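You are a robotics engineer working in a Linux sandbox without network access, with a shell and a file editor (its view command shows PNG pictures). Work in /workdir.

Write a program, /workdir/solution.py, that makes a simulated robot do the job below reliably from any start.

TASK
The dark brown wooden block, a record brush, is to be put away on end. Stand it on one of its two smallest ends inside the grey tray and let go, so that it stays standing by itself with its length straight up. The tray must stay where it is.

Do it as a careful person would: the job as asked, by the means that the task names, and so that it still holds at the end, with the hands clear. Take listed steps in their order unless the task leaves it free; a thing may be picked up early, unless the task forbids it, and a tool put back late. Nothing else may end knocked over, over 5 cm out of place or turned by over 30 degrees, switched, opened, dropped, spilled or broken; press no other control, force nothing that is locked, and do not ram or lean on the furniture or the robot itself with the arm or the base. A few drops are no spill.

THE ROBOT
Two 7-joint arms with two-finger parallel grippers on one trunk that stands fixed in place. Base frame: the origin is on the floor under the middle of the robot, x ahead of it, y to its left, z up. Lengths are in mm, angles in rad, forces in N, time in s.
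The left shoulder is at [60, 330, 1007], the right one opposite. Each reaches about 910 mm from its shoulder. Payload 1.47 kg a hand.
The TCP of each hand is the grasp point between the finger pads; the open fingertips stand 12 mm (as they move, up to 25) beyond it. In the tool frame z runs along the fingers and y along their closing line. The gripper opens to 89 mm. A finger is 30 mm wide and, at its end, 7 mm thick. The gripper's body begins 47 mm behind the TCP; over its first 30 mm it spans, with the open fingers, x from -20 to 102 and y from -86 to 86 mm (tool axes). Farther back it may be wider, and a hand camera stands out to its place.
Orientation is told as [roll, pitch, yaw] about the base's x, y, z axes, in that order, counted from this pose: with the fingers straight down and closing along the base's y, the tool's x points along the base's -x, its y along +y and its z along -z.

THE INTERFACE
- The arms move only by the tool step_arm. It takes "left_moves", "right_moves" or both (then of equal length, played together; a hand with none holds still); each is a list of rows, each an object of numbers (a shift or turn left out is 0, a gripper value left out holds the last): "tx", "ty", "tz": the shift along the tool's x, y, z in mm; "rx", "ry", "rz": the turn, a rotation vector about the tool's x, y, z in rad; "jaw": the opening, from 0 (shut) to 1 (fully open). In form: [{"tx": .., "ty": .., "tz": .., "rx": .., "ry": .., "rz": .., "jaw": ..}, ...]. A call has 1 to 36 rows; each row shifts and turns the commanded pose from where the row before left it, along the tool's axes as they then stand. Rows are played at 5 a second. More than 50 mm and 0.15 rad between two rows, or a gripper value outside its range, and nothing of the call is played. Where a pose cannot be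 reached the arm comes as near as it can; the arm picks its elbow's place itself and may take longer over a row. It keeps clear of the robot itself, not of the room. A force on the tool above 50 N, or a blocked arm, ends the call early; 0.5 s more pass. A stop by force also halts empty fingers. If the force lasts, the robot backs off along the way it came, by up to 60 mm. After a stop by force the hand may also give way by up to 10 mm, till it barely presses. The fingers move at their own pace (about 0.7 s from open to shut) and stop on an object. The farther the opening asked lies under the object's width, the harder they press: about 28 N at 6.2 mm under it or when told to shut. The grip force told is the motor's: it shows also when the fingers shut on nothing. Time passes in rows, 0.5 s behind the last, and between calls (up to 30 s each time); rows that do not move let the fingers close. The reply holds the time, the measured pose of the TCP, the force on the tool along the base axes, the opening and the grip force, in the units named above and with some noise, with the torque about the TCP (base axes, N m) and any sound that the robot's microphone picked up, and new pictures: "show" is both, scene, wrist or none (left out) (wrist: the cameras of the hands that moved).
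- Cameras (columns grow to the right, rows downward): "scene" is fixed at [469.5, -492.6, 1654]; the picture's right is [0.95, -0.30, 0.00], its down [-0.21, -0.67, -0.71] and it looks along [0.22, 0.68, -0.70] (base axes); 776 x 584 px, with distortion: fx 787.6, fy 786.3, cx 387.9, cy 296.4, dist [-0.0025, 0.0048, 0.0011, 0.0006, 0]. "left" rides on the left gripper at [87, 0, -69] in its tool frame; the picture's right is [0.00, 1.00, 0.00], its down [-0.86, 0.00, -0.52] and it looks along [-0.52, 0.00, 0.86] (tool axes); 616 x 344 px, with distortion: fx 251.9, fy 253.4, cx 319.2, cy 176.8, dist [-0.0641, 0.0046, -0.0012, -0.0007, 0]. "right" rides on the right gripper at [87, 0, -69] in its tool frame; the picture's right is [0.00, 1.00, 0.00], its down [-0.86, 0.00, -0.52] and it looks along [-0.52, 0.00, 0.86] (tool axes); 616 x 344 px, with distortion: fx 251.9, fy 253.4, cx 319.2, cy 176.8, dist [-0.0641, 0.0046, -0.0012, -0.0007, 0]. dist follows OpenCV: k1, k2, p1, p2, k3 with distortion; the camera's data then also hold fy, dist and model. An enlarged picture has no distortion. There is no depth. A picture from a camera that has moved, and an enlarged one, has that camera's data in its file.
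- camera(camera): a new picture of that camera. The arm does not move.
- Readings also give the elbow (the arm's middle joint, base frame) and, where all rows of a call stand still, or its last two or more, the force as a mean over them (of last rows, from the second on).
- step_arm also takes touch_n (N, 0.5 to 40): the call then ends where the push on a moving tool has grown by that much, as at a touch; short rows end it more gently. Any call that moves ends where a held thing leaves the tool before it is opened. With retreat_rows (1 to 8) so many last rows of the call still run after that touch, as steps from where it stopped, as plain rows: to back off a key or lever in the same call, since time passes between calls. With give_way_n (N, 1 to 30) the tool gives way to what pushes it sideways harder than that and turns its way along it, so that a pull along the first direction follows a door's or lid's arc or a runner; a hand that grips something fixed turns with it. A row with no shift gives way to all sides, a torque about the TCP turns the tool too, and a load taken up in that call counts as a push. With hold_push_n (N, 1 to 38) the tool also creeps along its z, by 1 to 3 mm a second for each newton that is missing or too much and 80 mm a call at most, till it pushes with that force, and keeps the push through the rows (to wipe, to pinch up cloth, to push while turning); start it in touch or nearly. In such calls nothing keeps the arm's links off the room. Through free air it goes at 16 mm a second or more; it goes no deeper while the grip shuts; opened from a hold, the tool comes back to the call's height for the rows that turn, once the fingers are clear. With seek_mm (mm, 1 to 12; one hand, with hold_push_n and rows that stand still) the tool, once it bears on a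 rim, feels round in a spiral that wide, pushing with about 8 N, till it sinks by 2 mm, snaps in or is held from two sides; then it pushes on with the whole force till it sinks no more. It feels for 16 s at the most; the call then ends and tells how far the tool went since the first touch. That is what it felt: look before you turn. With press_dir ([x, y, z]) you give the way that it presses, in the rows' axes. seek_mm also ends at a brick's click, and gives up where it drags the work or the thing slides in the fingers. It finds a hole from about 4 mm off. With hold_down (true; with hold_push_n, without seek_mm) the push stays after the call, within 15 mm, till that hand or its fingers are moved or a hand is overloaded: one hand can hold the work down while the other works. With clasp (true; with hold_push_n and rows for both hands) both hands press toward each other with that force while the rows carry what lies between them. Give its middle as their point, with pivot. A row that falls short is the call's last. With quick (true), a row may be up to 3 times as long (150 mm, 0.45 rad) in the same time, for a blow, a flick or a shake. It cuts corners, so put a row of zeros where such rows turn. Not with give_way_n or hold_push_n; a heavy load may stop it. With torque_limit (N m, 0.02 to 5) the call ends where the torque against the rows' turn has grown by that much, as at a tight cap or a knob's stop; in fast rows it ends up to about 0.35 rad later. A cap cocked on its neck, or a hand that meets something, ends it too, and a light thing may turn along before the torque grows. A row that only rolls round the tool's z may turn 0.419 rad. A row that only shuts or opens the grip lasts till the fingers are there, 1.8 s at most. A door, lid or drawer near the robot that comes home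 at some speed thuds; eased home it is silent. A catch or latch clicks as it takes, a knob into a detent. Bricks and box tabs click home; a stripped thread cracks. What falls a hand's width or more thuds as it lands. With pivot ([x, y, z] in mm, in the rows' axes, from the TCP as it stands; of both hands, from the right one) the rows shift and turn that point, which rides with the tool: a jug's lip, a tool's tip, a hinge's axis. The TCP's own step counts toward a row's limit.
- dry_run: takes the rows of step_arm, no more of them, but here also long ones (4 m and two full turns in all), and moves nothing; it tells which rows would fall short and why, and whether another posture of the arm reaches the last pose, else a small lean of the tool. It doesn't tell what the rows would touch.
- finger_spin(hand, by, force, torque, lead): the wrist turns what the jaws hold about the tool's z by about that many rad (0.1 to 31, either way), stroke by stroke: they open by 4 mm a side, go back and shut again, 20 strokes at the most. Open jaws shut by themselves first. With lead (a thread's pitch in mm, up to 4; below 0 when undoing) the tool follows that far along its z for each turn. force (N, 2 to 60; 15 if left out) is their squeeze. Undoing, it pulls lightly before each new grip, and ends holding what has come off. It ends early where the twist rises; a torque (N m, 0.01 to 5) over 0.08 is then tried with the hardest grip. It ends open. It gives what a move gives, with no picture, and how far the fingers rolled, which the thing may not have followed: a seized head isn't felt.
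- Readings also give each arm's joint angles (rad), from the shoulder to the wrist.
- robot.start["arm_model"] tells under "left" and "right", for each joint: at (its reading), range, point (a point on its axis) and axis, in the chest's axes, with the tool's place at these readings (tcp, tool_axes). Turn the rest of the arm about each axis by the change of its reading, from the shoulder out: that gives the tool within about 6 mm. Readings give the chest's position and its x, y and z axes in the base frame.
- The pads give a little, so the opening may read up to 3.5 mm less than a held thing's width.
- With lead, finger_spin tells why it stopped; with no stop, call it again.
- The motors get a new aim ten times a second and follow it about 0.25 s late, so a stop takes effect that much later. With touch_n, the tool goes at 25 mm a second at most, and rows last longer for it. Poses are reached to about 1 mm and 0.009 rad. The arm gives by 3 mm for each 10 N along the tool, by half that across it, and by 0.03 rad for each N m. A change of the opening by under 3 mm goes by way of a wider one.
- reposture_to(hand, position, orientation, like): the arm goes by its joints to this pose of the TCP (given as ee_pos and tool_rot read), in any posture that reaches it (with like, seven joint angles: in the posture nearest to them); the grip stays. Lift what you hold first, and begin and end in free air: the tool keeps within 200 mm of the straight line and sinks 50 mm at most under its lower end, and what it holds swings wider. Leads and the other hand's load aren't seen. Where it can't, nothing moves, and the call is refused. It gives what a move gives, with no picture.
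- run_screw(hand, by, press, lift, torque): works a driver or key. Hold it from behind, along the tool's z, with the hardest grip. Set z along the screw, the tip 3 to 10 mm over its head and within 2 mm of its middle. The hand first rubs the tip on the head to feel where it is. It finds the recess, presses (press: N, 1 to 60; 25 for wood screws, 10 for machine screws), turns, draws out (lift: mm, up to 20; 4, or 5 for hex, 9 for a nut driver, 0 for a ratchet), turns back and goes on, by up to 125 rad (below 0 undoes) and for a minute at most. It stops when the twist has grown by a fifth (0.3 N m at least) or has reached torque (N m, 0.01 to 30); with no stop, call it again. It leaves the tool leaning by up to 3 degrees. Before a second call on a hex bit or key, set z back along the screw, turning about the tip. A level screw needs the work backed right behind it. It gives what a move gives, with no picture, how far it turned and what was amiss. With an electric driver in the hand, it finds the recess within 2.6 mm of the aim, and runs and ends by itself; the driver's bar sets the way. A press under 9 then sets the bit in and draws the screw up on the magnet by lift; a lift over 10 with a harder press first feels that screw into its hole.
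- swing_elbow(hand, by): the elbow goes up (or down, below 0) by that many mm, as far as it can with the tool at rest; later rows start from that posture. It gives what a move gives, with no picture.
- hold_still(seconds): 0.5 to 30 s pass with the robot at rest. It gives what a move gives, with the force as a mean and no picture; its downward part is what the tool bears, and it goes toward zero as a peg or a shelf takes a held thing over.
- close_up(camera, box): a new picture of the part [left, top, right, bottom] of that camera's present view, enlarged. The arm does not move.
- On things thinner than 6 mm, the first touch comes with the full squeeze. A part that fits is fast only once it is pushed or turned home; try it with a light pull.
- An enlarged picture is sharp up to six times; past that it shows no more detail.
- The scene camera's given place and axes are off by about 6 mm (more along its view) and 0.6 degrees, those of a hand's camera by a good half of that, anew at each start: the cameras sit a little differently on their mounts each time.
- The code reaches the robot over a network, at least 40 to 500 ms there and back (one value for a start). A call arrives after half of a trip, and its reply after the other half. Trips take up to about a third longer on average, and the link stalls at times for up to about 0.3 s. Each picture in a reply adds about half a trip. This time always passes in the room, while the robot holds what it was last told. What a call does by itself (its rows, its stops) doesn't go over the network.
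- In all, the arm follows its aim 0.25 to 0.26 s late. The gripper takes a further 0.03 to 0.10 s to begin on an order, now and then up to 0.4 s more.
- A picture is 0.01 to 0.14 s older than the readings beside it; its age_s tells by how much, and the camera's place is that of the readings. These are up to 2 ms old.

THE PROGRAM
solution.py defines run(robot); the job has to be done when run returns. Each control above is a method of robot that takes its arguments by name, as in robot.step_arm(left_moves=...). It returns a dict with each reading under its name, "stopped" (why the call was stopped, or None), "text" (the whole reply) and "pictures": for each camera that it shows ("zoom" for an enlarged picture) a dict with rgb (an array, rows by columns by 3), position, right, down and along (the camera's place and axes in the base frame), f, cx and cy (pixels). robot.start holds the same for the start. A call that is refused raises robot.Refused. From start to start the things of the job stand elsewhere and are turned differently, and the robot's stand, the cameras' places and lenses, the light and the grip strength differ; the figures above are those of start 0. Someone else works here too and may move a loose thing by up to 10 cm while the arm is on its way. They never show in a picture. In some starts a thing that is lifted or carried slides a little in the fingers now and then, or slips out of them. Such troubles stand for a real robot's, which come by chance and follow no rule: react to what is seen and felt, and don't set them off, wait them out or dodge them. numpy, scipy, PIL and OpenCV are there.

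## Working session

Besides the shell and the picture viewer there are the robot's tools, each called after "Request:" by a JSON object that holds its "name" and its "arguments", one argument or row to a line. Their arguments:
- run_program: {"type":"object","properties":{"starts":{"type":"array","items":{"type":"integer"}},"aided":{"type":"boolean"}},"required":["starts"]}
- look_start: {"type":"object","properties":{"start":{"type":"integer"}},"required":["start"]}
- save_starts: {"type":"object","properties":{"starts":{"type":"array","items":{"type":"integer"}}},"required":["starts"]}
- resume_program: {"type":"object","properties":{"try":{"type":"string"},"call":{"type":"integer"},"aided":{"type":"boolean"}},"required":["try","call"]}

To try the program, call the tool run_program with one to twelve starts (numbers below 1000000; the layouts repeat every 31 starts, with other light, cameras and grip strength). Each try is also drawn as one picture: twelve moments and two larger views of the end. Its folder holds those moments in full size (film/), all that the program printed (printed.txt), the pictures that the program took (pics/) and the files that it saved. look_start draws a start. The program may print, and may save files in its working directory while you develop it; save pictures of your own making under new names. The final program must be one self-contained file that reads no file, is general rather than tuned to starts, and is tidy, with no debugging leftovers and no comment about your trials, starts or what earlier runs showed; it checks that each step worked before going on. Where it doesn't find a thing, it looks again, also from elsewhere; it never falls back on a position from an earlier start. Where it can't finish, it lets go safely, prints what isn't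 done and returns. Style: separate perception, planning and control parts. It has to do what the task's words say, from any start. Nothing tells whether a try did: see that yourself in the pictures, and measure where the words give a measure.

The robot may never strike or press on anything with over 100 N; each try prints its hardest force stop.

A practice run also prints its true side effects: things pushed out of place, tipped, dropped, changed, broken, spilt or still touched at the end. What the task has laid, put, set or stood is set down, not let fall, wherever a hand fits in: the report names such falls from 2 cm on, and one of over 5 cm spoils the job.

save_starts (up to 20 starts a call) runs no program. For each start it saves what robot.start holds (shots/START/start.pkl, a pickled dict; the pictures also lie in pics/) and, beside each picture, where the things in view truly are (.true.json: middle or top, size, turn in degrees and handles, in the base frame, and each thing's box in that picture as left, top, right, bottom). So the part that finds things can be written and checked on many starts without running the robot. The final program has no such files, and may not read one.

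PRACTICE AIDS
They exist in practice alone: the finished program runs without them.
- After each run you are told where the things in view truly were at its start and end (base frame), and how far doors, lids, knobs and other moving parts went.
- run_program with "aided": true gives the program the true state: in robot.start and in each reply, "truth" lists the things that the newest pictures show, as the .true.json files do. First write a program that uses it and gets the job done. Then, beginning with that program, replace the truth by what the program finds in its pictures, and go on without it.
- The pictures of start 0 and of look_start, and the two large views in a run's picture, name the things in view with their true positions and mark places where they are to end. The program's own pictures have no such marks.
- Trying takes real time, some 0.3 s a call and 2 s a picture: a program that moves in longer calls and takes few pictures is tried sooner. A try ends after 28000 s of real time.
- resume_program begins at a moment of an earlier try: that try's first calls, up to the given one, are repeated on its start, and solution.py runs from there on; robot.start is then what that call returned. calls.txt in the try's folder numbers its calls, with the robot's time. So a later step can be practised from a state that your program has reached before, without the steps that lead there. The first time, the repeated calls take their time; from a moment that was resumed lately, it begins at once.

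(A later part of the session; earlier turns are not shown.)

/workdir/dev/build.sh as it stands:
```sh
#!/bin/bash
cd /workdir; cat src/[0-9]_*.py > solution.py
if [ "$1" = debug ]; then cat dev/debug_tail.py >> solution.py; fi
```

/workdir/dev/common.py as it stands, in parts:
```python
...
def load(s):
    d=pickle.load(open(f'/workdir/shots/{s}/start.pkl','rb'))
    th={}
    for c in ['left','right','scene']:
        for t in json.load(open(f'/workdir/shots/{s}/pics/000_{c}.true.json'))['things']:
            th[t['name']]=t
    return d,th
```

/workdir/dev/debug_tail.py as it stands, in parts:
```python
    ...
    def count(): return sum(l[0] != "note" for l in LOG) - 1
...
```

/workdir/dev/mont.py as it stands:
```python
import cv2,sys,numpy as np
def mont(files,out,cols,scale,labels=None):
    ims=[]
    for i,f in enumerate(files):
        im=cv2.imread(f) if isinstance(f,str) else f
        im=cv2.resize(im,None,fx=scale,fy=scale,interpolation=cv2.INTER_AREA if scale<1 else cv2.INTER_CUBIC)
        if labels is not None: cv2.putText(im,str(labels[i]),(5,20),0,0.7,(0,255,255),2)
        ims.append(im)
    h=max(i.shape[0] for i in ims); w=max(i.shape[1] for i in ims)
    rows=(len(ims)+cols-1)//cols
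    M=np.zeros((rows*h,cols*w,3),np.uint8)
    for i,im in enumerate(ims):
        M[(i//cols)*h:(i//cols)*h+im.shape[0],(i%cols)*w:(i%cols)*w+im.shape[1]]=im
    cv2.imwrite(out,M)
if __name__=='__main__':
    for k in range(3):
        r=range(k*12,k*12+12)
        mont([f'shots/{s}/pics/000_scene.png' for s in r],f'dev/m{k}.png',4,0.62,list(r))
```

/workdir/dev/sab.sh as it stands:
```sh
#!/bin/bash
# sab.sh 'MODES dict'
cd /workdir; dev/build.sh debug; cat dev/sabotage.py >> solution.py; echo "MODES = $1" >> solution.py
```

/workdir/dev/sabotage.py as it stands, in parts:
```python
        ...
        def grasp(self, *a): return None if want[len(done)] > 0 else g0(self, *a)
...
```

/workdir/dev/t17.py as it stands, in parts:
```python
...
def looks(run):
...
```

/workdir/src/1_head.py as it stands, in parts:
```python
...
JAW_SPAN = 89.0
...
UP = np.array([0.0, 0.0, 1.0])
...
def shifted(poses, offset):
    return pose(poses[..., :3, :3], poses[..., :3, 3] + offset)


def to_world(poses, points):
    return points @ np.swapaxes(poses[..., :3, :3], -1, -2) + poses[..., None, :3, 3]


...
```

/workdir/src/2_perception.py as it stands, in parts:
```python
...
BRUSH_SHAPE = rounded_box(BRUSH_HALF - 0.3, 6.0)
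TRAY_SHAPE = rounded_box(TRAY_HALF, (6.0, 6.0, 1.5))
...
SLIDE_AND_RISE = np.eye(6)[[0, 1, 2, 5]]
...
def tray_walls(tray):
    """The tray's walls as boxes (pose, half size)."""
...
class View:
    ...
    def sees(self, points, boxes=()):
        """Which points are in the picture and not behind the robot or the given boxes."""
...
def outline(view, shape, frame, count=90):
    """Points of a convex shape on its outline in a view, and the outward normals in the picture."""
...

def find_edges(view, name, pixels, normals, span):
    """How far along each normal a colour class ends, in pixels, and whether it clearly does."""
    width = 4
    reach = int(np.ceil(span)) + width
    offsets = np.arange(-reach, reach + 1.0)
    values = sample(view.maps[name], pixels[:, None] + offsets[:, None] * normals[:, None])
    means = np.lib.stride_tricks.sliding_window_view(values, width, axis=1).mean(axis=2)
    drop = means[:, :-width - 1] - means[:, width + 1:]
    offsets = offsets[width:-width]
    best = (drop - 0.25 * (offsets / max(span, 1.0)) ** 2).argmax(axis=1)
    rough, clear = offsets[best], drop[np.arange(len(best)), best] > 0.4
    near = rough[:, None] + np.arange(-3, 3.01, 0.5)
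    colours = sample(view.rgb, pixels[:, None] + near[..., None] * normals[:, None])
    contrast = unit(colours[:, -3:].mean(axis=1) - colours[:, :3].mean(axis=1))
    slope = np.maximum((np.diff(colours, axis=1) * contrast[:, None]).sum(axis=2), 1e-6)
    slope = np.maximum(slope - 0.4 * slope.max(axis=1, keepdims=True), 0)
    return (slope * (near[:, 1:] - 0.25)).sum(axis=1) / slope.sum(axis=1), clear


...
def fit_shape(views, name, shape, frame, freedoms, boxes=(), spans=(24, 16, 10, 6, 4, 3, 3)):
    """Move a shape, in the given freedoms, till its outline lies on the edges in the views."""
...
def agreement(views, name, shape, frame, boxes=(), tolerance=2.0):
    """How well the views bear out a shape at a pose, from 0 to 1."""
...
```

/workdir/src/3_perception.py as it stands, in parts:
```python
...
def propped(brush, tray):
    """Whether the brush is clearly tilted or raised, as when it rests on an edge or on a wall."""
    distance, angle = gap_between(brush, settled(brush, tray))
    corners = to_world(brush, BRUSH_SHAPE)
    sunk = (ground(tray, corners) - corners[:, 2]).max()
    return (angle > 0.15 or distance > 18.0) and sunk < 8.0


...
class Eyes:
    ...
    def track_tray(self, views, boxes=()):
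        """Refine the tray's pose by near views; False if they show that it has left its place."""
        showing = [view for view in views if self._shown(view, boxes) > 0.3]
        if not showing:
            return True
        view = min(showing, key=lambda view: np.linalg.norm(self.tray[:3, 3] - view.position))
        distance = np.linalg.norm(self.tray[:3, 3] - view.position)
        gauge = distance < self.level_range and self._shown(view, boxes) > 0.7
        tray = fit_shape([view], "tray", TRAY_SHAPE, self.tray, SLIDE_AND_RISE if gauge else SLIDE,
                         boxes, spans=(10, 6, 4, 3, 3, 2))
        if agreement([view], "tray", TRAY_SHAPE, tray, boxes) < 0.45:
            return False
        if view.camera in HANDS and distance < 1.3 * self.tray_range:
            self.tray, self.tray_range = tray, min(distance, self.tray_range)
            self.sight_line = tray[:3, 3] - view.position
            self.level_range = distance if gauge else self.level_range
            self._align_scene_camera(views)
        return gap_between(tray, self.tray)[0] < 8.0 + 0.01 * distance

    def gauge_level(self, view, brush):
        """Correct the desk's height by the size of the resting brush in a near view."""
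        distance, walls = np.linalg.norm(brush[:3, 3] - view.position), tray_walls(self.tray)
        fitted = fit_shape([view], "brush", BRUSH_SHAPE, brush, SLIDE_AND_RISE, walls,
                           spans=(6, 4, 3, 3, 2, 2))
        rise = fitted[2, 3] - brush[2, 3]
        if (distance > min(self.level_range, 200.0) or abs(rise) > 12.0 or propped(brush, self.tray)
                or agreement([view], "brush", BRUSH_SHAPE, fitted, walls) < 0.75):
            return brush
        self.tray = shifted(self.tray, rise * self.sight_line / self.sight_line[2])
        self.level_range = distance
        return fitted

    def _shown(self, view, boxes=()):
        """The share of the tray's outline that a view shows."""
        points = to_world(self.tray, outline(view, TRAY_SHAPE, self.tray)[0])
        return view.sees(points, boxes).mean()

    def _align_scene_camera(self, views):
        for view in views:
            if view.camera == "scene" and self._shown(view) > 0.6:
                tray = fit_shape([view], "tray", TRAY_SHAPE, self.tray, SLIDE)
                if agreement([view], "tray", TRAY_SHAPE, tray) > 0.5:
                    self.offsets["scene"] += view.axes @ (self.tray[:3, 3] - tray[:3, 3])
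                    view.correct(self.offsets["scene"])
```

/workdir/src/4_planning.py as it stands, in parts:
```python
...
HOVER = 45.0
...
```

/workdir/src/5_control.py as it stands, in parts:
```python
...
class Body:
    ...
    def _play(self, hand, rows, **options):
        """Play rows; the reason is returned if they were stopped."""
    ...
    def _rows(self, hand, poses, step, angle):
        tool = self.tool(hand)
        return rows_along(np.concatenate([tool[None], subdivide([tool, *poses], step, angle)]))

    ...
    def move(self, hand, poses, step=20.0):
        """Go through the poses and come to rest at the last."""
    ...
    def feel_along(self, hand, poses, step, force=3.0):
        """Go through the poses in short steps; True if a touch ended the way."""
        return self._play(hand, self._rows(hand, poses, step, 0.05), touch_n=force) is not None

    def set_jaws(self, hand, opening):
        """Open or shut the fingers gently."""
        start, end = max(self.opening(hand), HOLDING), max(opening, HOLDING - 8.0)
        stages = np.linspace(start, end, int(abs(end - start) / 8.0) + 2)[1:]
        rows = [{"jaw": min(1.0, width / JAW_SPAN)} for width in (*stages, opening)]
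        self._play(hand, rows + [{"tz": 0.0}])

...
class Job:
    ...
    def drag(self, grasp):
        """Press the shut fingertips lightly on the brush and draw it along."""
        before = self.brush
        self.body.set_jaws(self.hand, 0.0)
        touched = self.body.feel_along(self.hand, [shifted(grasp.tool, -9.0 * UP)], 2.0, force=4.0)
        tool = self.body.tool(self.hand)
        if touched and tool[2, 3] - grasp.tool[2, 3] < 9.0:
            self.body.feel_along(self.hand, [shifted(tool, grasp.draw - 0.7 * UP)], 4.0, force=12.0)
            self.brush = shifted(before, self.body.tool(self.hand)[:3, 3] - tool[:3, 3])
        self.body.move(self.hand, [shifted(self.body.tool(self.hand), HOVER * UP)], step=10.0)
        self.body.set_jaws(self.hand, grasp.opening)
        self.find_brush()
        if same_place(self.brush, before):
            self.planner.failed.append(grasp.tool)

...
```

```bash
cd /workdir; sed -n 1,30p runs/016_start11/calls.txt | cut -c1-260; cat dev/debug_tail.py; ls runs/016_start11 runs/016_start11/*
```

```text
1 9.6 s reposture_to
2 11.0 s step_arm
3 14.8 s reposture_to
4 16.2 s step_arm
5 16.5 s camera
6 17.0 s camera
7 17.5 s camera
8 23.7 s step_arm
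9 30.5 s step_arm
10 31.9 s step_arm
11 32.2 s camera
12 34.3 s step_arm
13 35.7 s step_arm
14 38.0 s step_arm
15 43.1 s step_arm
16 45.3 s step_arm
17 47.5 s step_arm
18 47.9 s camera
19 52.3 s step_arm
20 55.1 s step_arm
21 56.5 s step_arm
22 56.9 s camera
23 59.5 s step_arm
24 60.9 s step_arm
25 64.7 s step_arm
26 66.1 s step_arm
27 66.4 s camera
28 70.5 s step_arm
29 71.4 s dry_run
30 73.0 s step_arm


# ---- dev only ----
_run = run
def run(robot):
    import pickle, time, traceback
    np.set_printoptions(precision=1, suppress=True, linewidth=200)
    LOG = [("start", {}, robot.start)]
    state = {"truth": robot.start.get("truth")}
    LINES = []
    def say(t): LINES.append(t)
    def count(): return sum(l[0] != "note" for l in LOG) - 1
    class Spy:
        start = robot.start; Refused = robot.Refused
        def __getattr__(self, name):
            f = getattr(robot, name)
            def g(**k):
                r = f(**k); LOG.append((name, k, r))
                if r.get("truth"): state["truth"] = r["truth"]
                if r.get("stopped"): say("   #%d %s stopped: %s %s %s" % (count(), name, r["stopped"][:70], r.get("left_force"), r.get("right_force")))
                if name == "dry_run" and "fall short" in r["text"]: say("   dry: " + r["text"][:150])
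                return r
            return g
    spy = Spy()
    def truth(name):
        t = state["truth"] or []
        if isinstance(t, dict): t = t.get("things", [])
        return next((x for x in t if x["name"] == name), None)
    def tell(B):
        if B is None: return "None"
        t = truth("record brush"); yaw = np.degrees(np.arctan2(B[1, 0], B[0, 0])); el = np.degrees(np.arcsin(np.clip(B[2, 0], -1, 1)))
        s = "%s yaw %.0f el %.1f" % (B[:3, 3], yaw, el)
        if t: s += " | err %s yaw %.1f truetilt %s" % (B[:3, 3] - t["centre"], (yaw - t["yaw"] + 90) % 180 - 90, t.get("tilt"))
        return s
    def wrap(cls, name, after, before=None):
        f = getattr(cls, name)
        def g(self, *a, **k):
            if before: before(self)
            t0 = time.process_time(); r = f(self, *a, **k)
            LOG.append(("note", name, {kk: getattr(job[0], kk) for kk in ("brush", "hold", "hand")} | {"tray": job[0].eyes.tray, "offsets": {c: o.copy() for c, o in job[0].eyes.offsets.items()}} if job else {}))
            say("#%d %s (%.1fs): %s" % (count(), name, time.process_time() - t0, after(self, r, *a, **k))); return r
        setattr(cls, name, g); undo.append((cls, name, f))
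    undo = []; job = []
    f0 = Job.__init__
    def init(self, r): f0(self, r); job.append(self)
    Job.__init__ = init; undo.append((Job, "__init__", f0))
    def trayerr(self):
        t = truth("recycling tray"); T = self.eyes.tray
        return " tray %s" % (T[:3, 3] - t["centre"] if t else T[:3, 3])
    def holdtxt(H):
        if H is None: return "None"
        T = np.linalg.inv(H); return "d %.1f h %.1f sl %.1f" % (T[0, 3] + 52, T[2, 3] + 16, np.degrees(np.arctan2(-T[2, 2], T[0, 2])))
    wrap(Job, "survey", lambda s, r: tell(s.brush) + trayerr(s))
    wrap(Job, "find_brush", lambda s, r, **k: tell(s.brush) + trayerr(s))
    wrap(Job, "search", lambda s, r: tell(s.brush) + trayerr(s))
    wrap(Job, "hold_has_changed", lambda s, r, *a: "%s [%s] w %.1f " % (r, state.pop("ax", "-"), s.body.opening(s.hand)) + holdtxt(s.hold) + " " + tell(s.body.tool(s.hand) @ s.hold) + trayerr(s))
    G = globals(); ax0 = G["brush_axis"]
    def ax(view, brush):
        a = ax0(view, brush); j = job[0]; Rr = (j.body.tool(j.hand) @ j.hold)[:3, :3]
        ang = lambda v: np.degrees(np.arctan2((v @ Rr)[2], (v @ Rr)[0]))
        state["ax"] = "rough %.1f axis %s" % (ang(brush[:3, 0]), "None" if a is None else "%.1f" % ang(a)); return a
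    G["brush_axis"] = ax
    wrap(Job, "straddle", lambda s, r, g: "%s z %.1f q %s" % (r, s.body.tool(s.hand)[2, 3], s.body.joints(s.hand)))
    wrap(Job, "lower", lambda s, r: "%s %s" % (r, tell(s.body.tool(s.hand) @ s.hold)))
    wrap(Job, "choose_carry", lambda s, r: "upright %s " % r.upright + "goal %s head %.0f slack %.0f z %s" % (r.goal[:3, 3], np.degrees(np.arctan2(r.goal[1, 2], r.goal[0, 2])), s.arms[s.hand].slack(r.goal), r.path[[0, -1], 2, 3]))
    def gtxt(s, g, B, *a):
        if g is None: return "None"
        sk = np.degrees(np.arccos(min(1, abs((g.tool @ g.hold)[:3, 0] @ B[:3, 0]))))
        return "%s %s area %.0f skew %.0f open %.0f slack %.0f gap %.1f" % (g.hand, holdtxt(g.hold), pad_contact(g.hold), sk, g.opening, s.arms[g.hand].slack(g.tool), s.room(to_world(g.tool, hand_points(g.opening))).min())
    wrap(Planner, "grasp", gtxt)
    wrap(Planner, "drag", lambda s, g, *a: "None" if g is None else "%s tool %s slant %.0f draw %s slack %.0f" % (g.hand, g.tool[:3, 3], -np.degrees(np.arcsin(g.tool[2, 2])), g.draw, s.arms[g.hand].slack(g.tool)))
    wrap(Job, "drag", lambda s, r, g: tell(s.brush) + trayerr(s))
    if 'SABOTAGE' in G: G['SABOTAGE'](undo, job, say)
    try:
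        _run(spy)
    except Exception:
        say(traceback.format_exc()); print(traceback.format_exc()[-600:])
    finally:
        for c, n, f in undo[::-1]: setattr(c, n, f)
        G["brush_axis"] = ax0
        pickle.dump(LOG, open("log.pkl", "wb"))
        open("trace.txt", "w").write("\n".join(LINES) + "\n")
runs/016_start11/calls.txt
runs/016_start11/film.png
runs/016_start11/log.pkl
runs/016_start11/printed.txt
runs/016_start11/solution.py
runs/016_start11/trace.txt

runs/016_start11:
calls.txt
film
film.png
log.pkl
pics
printed.txt
solution.py
trace.txt

runs/016_start11/film:
00_0s.png
01_15s.png
02_17s.png
03_31s.png
04_43s.png
05_52s.png
06_65s.png
07_71s.png
08_83s.png
09_91s.png
10_99s.png
11_104s.png

runs/016_start11/pics:
000_left.json
000_left.png
000_right.json
000_right.png
000_scene.json
000_scene.png
007_scene.json
007_scene.png
008_left.json
008_left.png
009_right.json
009_right.png
015_right.json
015_right.png
024_right.json
024_right.png
029_right.json
029_right.png
036_right.json
036_right.png
041_right.json
041_right.png
042_scene.json
042_scene.png
043_zoom.json
043_zoom.png
047_right.json
047_right.png
048_scene.json
048_scene.png
049_zoom.json
049_zoom.png
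053_right.json
053_right.png
054_zoom.json
054_zoom.png
058_scene.json
058_scene.png
059_left.json
059_left.png
060_right.json
060_right.png
```

```bash
cd /workdir; cat > dev/t30.py <<'E'
import pickle, sys, numpy as np
np.set_printoptions(precision=1, suppress=True, linewidth=200)
L = [l for l in pickle.load(open(f"/workdir/runs/{sys.argv[1]}/log.pkl","rb")) if l[0]!="note"]
h = sys.argv[2]
for i in range(int(sys.argv[3]), int(sys.argv[4])+1):
    n,k,r = L[i]
    t = r.get("truth") or []
    if isinstance(t, dict): t = t.get("things", [])
    b = next((x for x in t if x["name"]=="record brush"), None)
    print(i, n, {a:(len(v) if isinstance(v,list) else v) for a,v in k.items()}, r.get(h+"_ee_pos"), r.get(h+"_force"), r.get(h+"_grip_width"), str(r.get("stopped"))[:90], b and b["centre"])
E
python3 dev/t30.py 016_start11 right 11 18; python3 dev/t30.py 016_start1 right 35 43
```

```text
11 camera {'camera': 'right'} None None None None [879.0, -1.0, 866.0]
12 step_arm {'right_moves': 3, 'touch_n': 5.0} [865.5, -5.2, 937.1] [0.9, 0.5, -0.1] 45.9 None [879.0, -1.0, 866.0]
13 step_arm {'right_moves': 3} [866.4, -3.9, 938.0] [-0.6, 0.8, 0.4] 45.9 None [879.0, -1.0, 866.0]
14 step_arm {'right_moves': 5} [866.4, -3.9, 938.1] [-0.1, 0.5, 0.1] 0.2 None [879.0, -1.0, 866.0]
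15 step_arm {'right_moves': 28, 'touch_n': 4.0} [865.5, -2.8, 904.3] [-1.1, -0.3, 1.7] 0.2 stopped in row 22 (right hand): the force on the tool changed by as much as was asked; the [878.0, 0.0, 866.0]
16 step_arm {'right_moves': 7} [864.4, -5.8, 948.2] [0.4, -0.5, 0.8] 0.2 None [878.0, 0.0, 866.0]
17 step_arm {'right_moves': 4} [864.3, -5.7, 948.1] [0.0, 0.1, -0.6] 46.0 None [878.0, 0.0, 866.0]
18 camera {'camera': 'right'} None None None None [878.0, 0.0, 866.0]
35 camera {'camera': 'right'} None None None None [791.0, 11.0, 885.0]
36 step_arm {'right_moves': 2, 'touch_n': 5.0} [784.7, 10.6, 968.5] [-0.1, -0.7, 0.7] 46.1 None [791.0, 11.0, 885.0]
37 step_arm {'right_moves': 3} [785.9, 10.4, 970.4] [-0.7, 0.6, 0.2] 46.1 None [791.0, 11.0, 885.0]
38 step_arm {'right_moves': 5} [785.9, 10.4, 970.4] [0.1, -1.0, 0.0] 0.0 None [791.0, 11.0, 885.0]
39 step_arm {'right_moves': 28, 'touch_n': 4.0} [785.8, 9.4, 933.6] [0.1, 0.0, 0.4] 0.0 stopped in row 23 (right hand): the force on the tool changed by as much as was asked; the [792.0, 11.0, 885.0]
40 step_arm {'right_moves': 18, 'touch_n': 12.0} [797.4, -59.6, 931.9] [-0.3, -0.3, -0.3] 0.0 None [792.0, 11.0, 885.0]
41 step_arm {'right_moves': 7} [797.2, -59.8, 977.1] [-1.0, 0.8, 0.3] 0.0 None [792.0, 11.0, 885.0]
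42 step_arm {'right_moves': 4} [797.1, -59.9, 976.7] [0.6, 0.3, 0.2] 45.9 None [792.0, 11.0, 885.0]
43 camera {'camera': 'right'} None None None None [792.0, 11.0, 885.0]
```

```bash
cd /workdir; cat dev/t20.py; cat dev/t18.py; cat dev/t24.py
```

```text
import sys;sys.path.insert(0,'/workdir/dev')
from replay import *
ims=[];lab=[]
for arg in sys.argv[1:]:
    run,calls=arg.split(':');calls=list(map(int,calls.split(',')))
    eyes,out,L=replay(run)
    for n,v,R,note,r in out:
        if n in calls:
            im=np.clip(overlay(v,R,note,1)*1.4,0,255).astype('u1');m=(np.dstack([v.maps['tray'],v.maps['desk']*.5,v.maps['brush']])*255).astype('u1')
            ims+=[im,m];lab+=[n,n]
mont(ims,'/workdir/dev/m5.png',2,1,lab)
# the new find_brush on the logged looks
import sys,time;sys.path.insert(0,'/workdir/dev')
from t17 import *
verbose='-v' in sys.argv
for run in [a for a in sys.argv[1:] if a!='-v']:
    print('==',run);last=None;lastt=None
    for g in looks(run):
        V,T,t=g['views'],g['tray'],g['truth'];W=tray_walls(T)
        exp=last if lastt is not None and np.linalg.norm(np.subtract(lastt['centre'],t['centre']))<2 else g['before']
        t0=time.time();B=find_brush(V,T,exp);dt=time.time()-t0
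        if B is None: print(g['n'],'NONE');continue
        last,lastt=B,t
        bad=np.abs(B[:3,3]-t['centre']).max()>4 or propped(B,T)!=(min(t['tilt']%90,90-t['tilt']%90)>5)
        if verbose or bad: print(g['n'],''.join(v.camera[0] for v in V),'tt',t['tilt'],'%.2f'%agreement(V,'brush',BRUSH_SHAPE,B,W),desc(B,t),'propped' if propped(B,T) else '','%.1fs'%dt,'BAD' if bad else '')
import sys,time,pickle;sys.path.insert(0,'/workdir')
from t23 import *
P=None;last=None
for kind in ('move','drop','tray'):
  for s,B,ok in pickle.load(open(f'/tmp/mc_{kind}.pkl','rb')):
    if ok: continue
    if s!=last: d,eyes,D,B0=world(s);last=s
    if P is None: P=Planner(eyes.arms,eyes)
    P.arms,P.eyes=eyes.arms,eyes;txt='';t0=time.time()
    for k in range(4):
        g=P.drag(B,HANDS,None,None)
        if g is None: txt+=' NODRAG';break
        txt+=' | %s sl %.0f draw %s slack %.0f'%(g.hand,-np.degrees(np.arcsin(g.tool[2,2])),g.draw[:2],P.arms[g.hand].slack(g.tool));B=shifted(B,g.draw)
        if P.grasp(B,HANDS,None,np.eye(4)) is not None: txt+=' OK';break
    print(kind,s,txt,'%.1f'%(time.time()-t0))
```

View /workdir/runs/016_start11/pics/015_right.png

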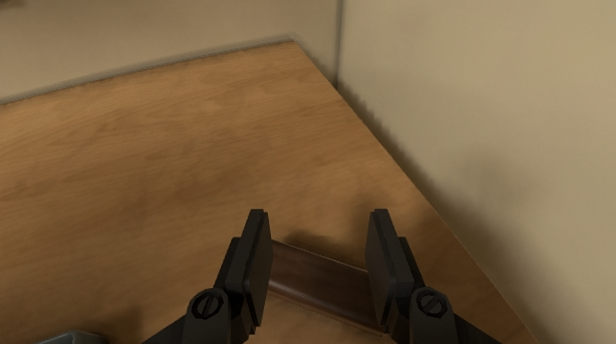

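```bash
cd /workdir; cat dev/t17.py | head -40; cat dev/replay.py | head -50; ls runs | tr '\n' ' '
```

```text
# flat against free fits, on the logged looks at a resting brush
import sys;sys.path.insert(0,'/workdir/dev')
from replay import *
def looks(run):
    eyes,out,L=replay(run)
    # group views by the find_brush note that follows them
    G=[];n=-1;cur=[];prev=None
    byn={}
    for o in out: byn.setdefault(o[0],[]).append(o)
    truth=None
    for name,k,r in L:
        if name!='note':
            n+=1
            t=truth_of(r,'record brush') if name!='dry_run' else None
            if t: truth=t
            if name=='camera': cur+=byn.get(n,[])
            elif name in('step_arm','reposture_to'): cur=[]
        else:
            if k=='find_brush' and cur:
                V=[o[1] for o in cur]
                for v in V: v.correct(r['offsets'][v.camera])
                G.append(dict(n=n,views=V,tray=r['tray'],before=prev,after=r['brush'],truth=truth));cur=[]
            if r: prev=r['brush'] if r.get('hold') is None else tool_pose(lastR,r['hand'])@r['hold']
        if name in('step_arm','reposture_to','start'): lastR=r
    return G
def desc(B,t):
    el=np.degrees(np.arcsin(np.clip(abs(B[2,0]),0,1)));roll=np.degrees(np.arcsin(min(abs(B[2,1]),abs(B[2,2]))))
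    low=to_world(B,BRUSH_SHAPE)[:,2].min()
    return "%s el %.0f roll %.0f low %.0f"%(B[:3,3]-t['centre'],el,roll,low-850)
if __name__=='__main__':
  for run in sys.argv[1:]:
    print('==',run);good=None
    for g in looks(run):
        V,T,t=g['views'],g['tray'],g['truth'];W=tray_walls(T)
        if len(V)>1 or good is None: good=g['after']
        s=fit_shape(V,'brush',BRUSH_SHAPE,settled(good,T),SLIDE,W);f=fit_shape(V,'brush',BRUSH_SHAPE,good,FREE,W)
        print(g['n'],''.join(v.camera[0] for v in V),'tt',t['tilt'],'| flat %.2f'%agreement(V,'brush',BRUSH_SHAPE,s,W),s[:3,3]-t['centre'],'| free %.2f'%agreement(V,'brush',BRUSH_SHAPE,f,W),desc(f,t))
import sys,pickle,glob;sys.path.insert(0,'/workdir')
from solution import *
from mont import mont
np.set_printoptions(precision=1,suppress=True,linewidth=200)
def truth_of(r,name):
    t=r.get('truth') or []
    if isinstance(t,dict): t=t.get('things',[])
    return next((x for x in t if x['name']==name),None)
def replay(run):
    """yields (call no, view, readings, note-after, reply)"""
    L=pickle.load(open(sorted(glob.glob(f'/workdir/runs/{run}*/log.pkl'),key=len)[0],'rb'))
    st=L[0][2];eyes=Eyes({h:ArmModel(st,h) for h in HANDS});R=dict(st);n=-1;out=[]
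    for i,(name,k,r) in enumerate(L):
        if name=='note': continue
        n+=1
        if name!='dry_run': R.update(r)
        if r.get("pictures") and name!="close_up":
            note=next(((l[1],l[2]) for l in L[i:] if l[0]=='note'),None)
            for v in eyes.views({(k["camera"] if c=="zoom" else c):p for c,p in r["pictures"].items()},R): v.wood=eyes.wood[v.camera];out.append((n,v,dict(R),note,r))
    return eyes,out,L
def draw(v,items,z=2):
    im=cv2.resize(v.rgb.astype('u1')[...,::-1],None,fx=z,fy=z,interpolation=cv2.INTER_CUBIC)
    for shape,T,col in items:
        if T is None: continue
        p,_=outline(v,shape,T,120);w=to_world(T,p)
        for q in v.project(w)[v.frames(w)]: cv2.circle(im,tuple(((q+.5)*z-.5).round().astype(int).tolist()),1,col,-1)
    return im
def overlay(v,R,note,z=2):
    s=note[1];items=[(TRAY_SHAPE,s['tray'],(255,255,0))]
    if s['hold'] is not None and note[0]=='measure_hold': items.append((BRUSH_SHAPE,tool_pose(R,s['hand'])@s['hold'],(0,255,0)))
    else: items.append((BRUSH_SHAPE,s['brush'],(0,255,255)))
    if v.camera in HANDS:
        for m,h in hand_boxes(R[v.camera+'_grip_width'])[:2]: items.append((CORNERS*h,tool_pose(R,v.camera)@pose(np.eye(3),m),(255,0,255)))
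    return draw(v,items,z)
if __name__=='__main__':
    eyes,out,L=replay(sys.argv[1]);want=list(map(int,sys.argv[2:]))
    sel=[o for o in out if not want or o[0] in want];print(eyes.offsets)
    z=1.5 if len(sel)<=6 else 1
    mont([np.clip(overlay(v,R,note,z)**1.0*1.3,0,255).astype('u1') for n,v,R,note,r in sel],'/workdir/dev/m5.png',2 if len(sel)<=6 else 3,1,[o[0] for o in sel])
003_start1 004_start18 005_start21 006_start0 007_start1 007_start11 007_start13 007_start21 007_start30 007_start6 008_start11 008_start2 008_start3 008_start4 008_start5 008_start7 008_start8 008_start9 009_start9 010_start8 011_start8 012_start10 012_start12 012_start17 012_start18 012_start19 012_start20 012_start23 012_start26 013_start0 013_start1 013_start13 013_start6 014_start0 014_start14 014_start15 014_start16 014_start21 014_start6 015_start27 016_start1 016_start11 016_start14 016_start15 016_start16 016_start27 
```

```bash
cd /workdir; dev/build.sh; cat > dev/t31.py <<'E'
import sys,glob,os;sys.path.insert(0,'/workdir/dev')
from t17 import *
for run in sorted(os.path.basename(p) for p in glob.glob('/workdir/runs/0*') if os.path.basename(p)[:3] in ('008','012','016','014')):
    try: G=looks(run)
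    except Exception as e: print(run,'ERR',e);continue
    for g in G:
        V,T,t=g['views'],g['tray'],g['truth']
        if len(V)!=1 or t is None or g['after'] is None: continue
        B=g['after'];v=V[0];W=tray_walls(T)
        if propped(B,T): continue
        d=np.linalg.norm(B[:3,3]-v.position)
        if d>200: continue
        pts,_=outline(v,BRUSH_SHAPE,B);seen=v.sees(to_world(B,pts),W)
        f=fit_shape([v],'brush',BRUSH_SHAPE,B,SLIDE_AND_RISE,W,spans=(6,4,3,3,2,2))
        ends=[(seen&(s*pts[:,0]>46)).sum() for s in(-1,1)]
        print(run,g['n'],'d %.0f seen %.2f ends %s agree %.2f err %s'%(d,seen.mean(),ends,agreement([v],'brush',BRUSH_SHAPE,f,W),f[:3,3]-t['centre']))
E
python3 dev/t31.py 2>&1 | sed 's/np.int64//g'
```

```text
008_start11 9 d 173 seen 1.00 ends [(16), (12)] agree 0.82 err [-0.2  0.2 -0.7]
008_start11 24 d 176 seen 1.00 ends [(17), (12)] agree 0.86 err [ 0.   0.9 -1.1]
008_start2 9 d 183 seen 1.00 ends [(15), (12)] agree 0.90 err [0.  0.3 1.5]
008_start3 9 d 175 seen 1.00 ends [(15), (12)] agree 0.88 err [-0.  -0.5  1.6]
008_start3 24 d 171 seen 1.00 ends [(14), (12)] agree 0.78 err [ 0.7 -1.2 -1.2]
008_start4 9 d 178 seen 1.00 ends [(16), (12)] agree 0.89 err [-0.2  0.2 -0.3]
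008_start5 19 d 175 seen 0.94 ends [(12), (11)] agree 0.82 err [-0.4 -0.3 -0.2]
008_start5 41 d 169 seen 0.94 ends [(12), (10)] agree 0.83 err [-0.  -0.2 -3.3]
008_start7 19 d 179 seen 0.91 ends [(8), (12)] agree 0.79 err [ 0.3  0.6 -0.5]
008_start7 41 d 189 seen 1.00 ends [(16), (12)] agree 0.87 err [ 0.2  0.6 -0.8]
008_start8 9 d 167 seen 0.98 ends [(12), (13)] agree 0.89 err [-0.1 -0.1  0.8]
008_start8 24 d 169 seen 1.00 ends [(15), (12)] agree 0.90 err [-0.  -0.2 -0.2]
008_start9 9 d 179 seen 1.00 ends [(13), (15)] agree 0.87 err [ 0.4  0.2 -1.2]
008_start9 37 d 178 seen 1.00 ends [(15), (12)] agree 0.85 err [ 0.3  0.2 -1.4]
008_start9 65 d 178 seen 1.00 ends [(15), (12)] agree 0.88 err [ 0.3 -0.5 -1.2]
008_start9 80 d 176 seen 1.00 ends [(15), (13)] agree 0.89 err [ 0.2 -0.1 -0.9]
012_start10 9 d 174 seen 1.00 ends [(16), (12)] agree 0.86 err [ 1.4  1.1 -0.5]
012_start10 32 d 173 seen 1.00 ends [(15), (12)] agree 0.90 err [ 0.6  0.7 -0.1]
012_start10 55 d 171 seen 1.00 ends [(15), (12)] agree 0.90 err [ 0.7  0.6 -0.4]
012_start12 9 d 175 seen 1.00 ends [(16), (12)] agree 0.82 err [-0.1 -0.4  0.5]
012_start17 9 d 163 seen 0.84 ends [(5), (12)] agree 0.80 err [ 0.  -0.1  0.4]
012_start18 9 d 176 seen 1.00 ends [(17), (12)] agree 0.90 err [0.2 0.5 0.2]
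012_start19 9 d 184 seen 1.00 ends [(12), (16)] agree 0.88 err [-0.5  0.3 -1.7]
012_start20 9 d 180 seen 1.00 ends [(16), (11)] agree 0.90 err [0.3 0.2 0.1]
012_start20 23 d 183 seen 1.00 ends [(16), (12)] agree 0.88 err [-0.  -0.1 -1.6]
012_start23 9 d 172 seen 1.00 ends [(15), (12)] agree 0.90 err [-0.1 -0.5  1.4]
012_start26 9 d 173 seen 1.00 ends [(15), (12)] agree 0.88 err [ 0.7 -0.   0.3]
014_start0 9 d 166 seen 1.00 ends [(12), (16)] agree 0.89 err [ 1.  -0.4 -1.4]
014_start14 9 d 174 seen 1.00 ends [(12), (15)] agree 0.90 err [-0.1  0.1  0.5]
014_start14 32 d 171 seen 1.00 ends [(12), (14)] agree 0.86 err [ 0.   0.2 -2.9]
014_start14 38 d 172 seen 1.00 ends [(12), (14)] agree 0.89 err [ 0.2 -0.3 -0.6]
014_start14 44 d 171 seen 1.00 ends [(12), (14)] agree 0.89 err [ 0.5 -0.2 -1.1]
014_start14 50 d 170 seen 1.00 ends [(12), (14)] agree 0.86 err [ 0.   0.1 -2.6]
014_start14 56 d 171 seen 1.00 ends [(12), (14)] agree 0.89 err [ 0.5 -0.2 -1.1]
014_start14 62 d 171 seen 1.00 ends [(12), (14)] agree 0.89 err [ 0.3 -0.1 -0.9]
014_start14 68 d 171 seen 1.00 ends [(12), (14)] agree 0.89 err [-0.1 -0.2 -1.4]
014_start14 74 d 170 seen 1.00 ends [(12), (14)] agree 0.88 err [ 0.2  0.1 -2. ]
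014_start14 80 d 171 seen 1.00 ends [(12), (14)] agree 0.87 err [-0.2  0.1 -2.2]
014_start14 86 d 171 seen 1.00 ends [(12), (14)] agree 0.89 err [ 0.3 -0.  -1.6]
014_start14 92 d 171 seen 1.00 ends [(12), (14)] agree 0.89 err [ 0.1 -0.1 -0.9]
014_start15 9 d 181 seen 1.00 ends [(12), (16)] agree 0.90 err [ 0.2 -0.5 -0.6]
014_start16 9 d 178 seen 1.00 ends [(15), (12)] agree 0.90 err [-1.1  0.3 -0.8]
014_start16 39 d 199 seen 0.82 ends [(5), (13)] agree 0.01 err [  3.8 -28.6 -16.8]
014_start16 57 d 196 seen 0.98 ends [(13), (13)] agree 0.62 err [ 2.3 -6.  -8.7]
014_start16 79 d 196 seen 0.98 ends [(14), (13)] agree 0.67 err [ 1.  -1.2 -1.2]
014_start21 9 d 181 seen 1.00 ends [(16), (12)] agree 0.83 err [-0.9 -0.3  0.1]
014_start21 29 d 176 seen 1.00 ends [(12), (15)] agree 0.90 err [0.2 0.6 0.5]
014_start6 9 d 167 seen 1.00 ends [(13), (15)] agree 0.89 err [-0.2  0.8 -1.2]
014_start6 28 d 161 seen 1.00 ends [(15), (13)] agree 0.89 err [-0.6  0.3  0.4]
016_start1 11 d 172 seen 1.00 ends [(15), (13)] agree 0.63 err [ 0.4 -0.2  1.3]
016_start11 22 d 160 seen 1.00 ends [(16), (12)] agree 0.84 err [-0.4 -0.7 -0.1]
016_start14 10 d 174 seen 1.00 ends [(12), (15)] agree 0.90 err [-0.2  0.4  0.4]
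016_start15 10 d 182 seen 1.00 ends [(12), (16)] agree 0.90 err [ 0.4 -0.4 -0.9]
016_start15 33 d 177 seen 1.00 ends [(12), (15)] agree 0.89 err [ 0.1 -0.2 -2.3]
016_start16 10 d 178 seen 1.00 ends [(15), (12)] agree 0.89 err [-0.9  0.4 -1.2]
016_start27 10 d 168 seen 0.90 ends [(9), (12)] agree 0.85 err [ 0.3  0.3 -0.8]
```

```bash
cd /workdir; python3 - <<'E'
import re
def sub(path, old, new, n=1):
    s=open(path).read(); assert s.count(old)>=1, (path, old); 
    if n==1: assert s.count(old)==1,(path,old,s.count(old))
    open(path,'w').write(s.replace(old,new))
P2,P3,P5='src/2_perception.py','src/3_perception.py','src/5_control.py'
sub(P2,'''def find_edges(view''','''def share_shown(view, shape, frame, boxes=()):
    """The share of a shape's outline that a view shows."""
    return view.sees(to_world(frame, outline(view, shape, frame)[0]), boxes).mean()


def find_edges(view''')
sub(P3,'''    def _shown(self, view, boxes=()):
        """The share of the tray's outline that a view shows."""
        points = to_world(self.tray, outline(view, TRAY_SHAPE, self.tray)[0])
        return view.sees(points, boxes).mean()

''','')
sub(P3,'''        showing = [view for view in views if self._shown(view, boxes) > 0.3]
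        if not showing:
            return True
        view = min(showing, key=lambda view: np.linalg.norm(self.tray[:3, 3] - view.position))
        distance = np.linalg.norm(self.tray[:3, 3] - view.position)
        gauge = distance < self.level_range and self._shown(view, boxes) > 0.7
''','''        shown = {view: share_shown(view, TRAY_SHAPE, self.tray, boxes) for view in views}
        showing = [view for view in views if shown[view] > 0.3]
        if not showing:
            return True
        view = min(showing, key=lambda view: np.linalg.norm(self.tray[:3, 3] - view.position))
        distance = np.linalg.norm(self.tray[:3, 3] - view.position)
        gauge = distance < self.level_range and shown[view] > 0.7
''')
sub(P3,'''self._shown(view) > 0.6''','''share_shown(view, TRAY_SHAPE, self.tray) > 0.6''')
sub(P3,'''        fitted = fit_shape([view], "brush", BRUSH_SHAPE, brush, SLIDE_AND_RISE, walls,
                           spans=(6, 4, 3, 3, 2, 2))
        rise = fitted[2, 3] - brush[2, 3]
        if (distance > min(self.level_range, 200.0) or abs(rise) > 12.0 or propped(brush, self.tray)
                or agreement([view], "brush", BRUSH_SHAPE, fitted, walls) < 0.75):
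            return brush
''','''        if (distance > min(self.level_range, 200.0) or propped(brush, self.tray)
                or share_shown(view, BRUSH_SHAPE, brush, walls) < 0.8):
            return brush
        fitted = fit_shape([view], "brush", BRUSH_SHAPE, brush, SLIDE_AND_RISE, walls,
                           spans=(6, 4, 3, 3, 2, 2))
        rise = fitted[2, 3] - brush[2, 3]
        if abs(rise) > 12.0 or agreement([view], "brush", BRUSH_SHAPE, fitted, walls) < 0.75:
            return brush
''')
sub(P5,'''    def set_jaws(self''','''    def wipe(self, hand, offset, push=4.0):
        """Shift the hand by a level offset while it keeps pressing down."""
        tool = self.tool(hand)
        rows = [{"tz": 0.0}] * 3 + self._rows(hand, [shifted(tool, offset)], 4.0, 0.05)
        self._play(hand, rows, hold_push_n=push, press_dir=(-UP @ tool[:3, :3]).tolist())

    def set_jaws(self''')
sub(P5,'''            self.body.feel_along(self.hand, [shifted(tool, grasp.draw - 0.7 * UP)], 4.0, force=12.0)
            self.brush = shifted(before, self.body.tool(self.hand)[:3, 3] - tool[:3, 3])
''','''            self.body.wipe(self.hand, grasp.draw)
            self.brush = shifted(before, grasp.draw)
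''')
sub(P5,'''[shifted(grasp.tool, -9.0 * UP)], 2.0, force=4.0)''','''[shifted(grasp.tool, -9.0 * UP)], 2.0)''')
sub(P5,'''        self.body.move(self.hand, [shifted(self.body.tool(self.hand), HOVER * UP)], step=10.0)
        self.body.set_jaws(self.hand, grasp.opening)
''','''        tool = self.body.tool(self.hand)
        rise = HOVER + max(0.0, grasp.tool[2, 3] - tool[2, 3])
        self.body.move(self.hand, [shifted(tool, rise * UP)], step=10.0)
        self.body.set_jaws(self.hand, JAW_SPAN)
''')
E
dev/sab.sh '{11:(None,0,1,0),1:("drop",14,0,1),28:(None,0,1,0),22:("lean",25),24:("lean",-22),25:("side",25)}'; python3 -c "import solution"
```

```text
(no output)
```

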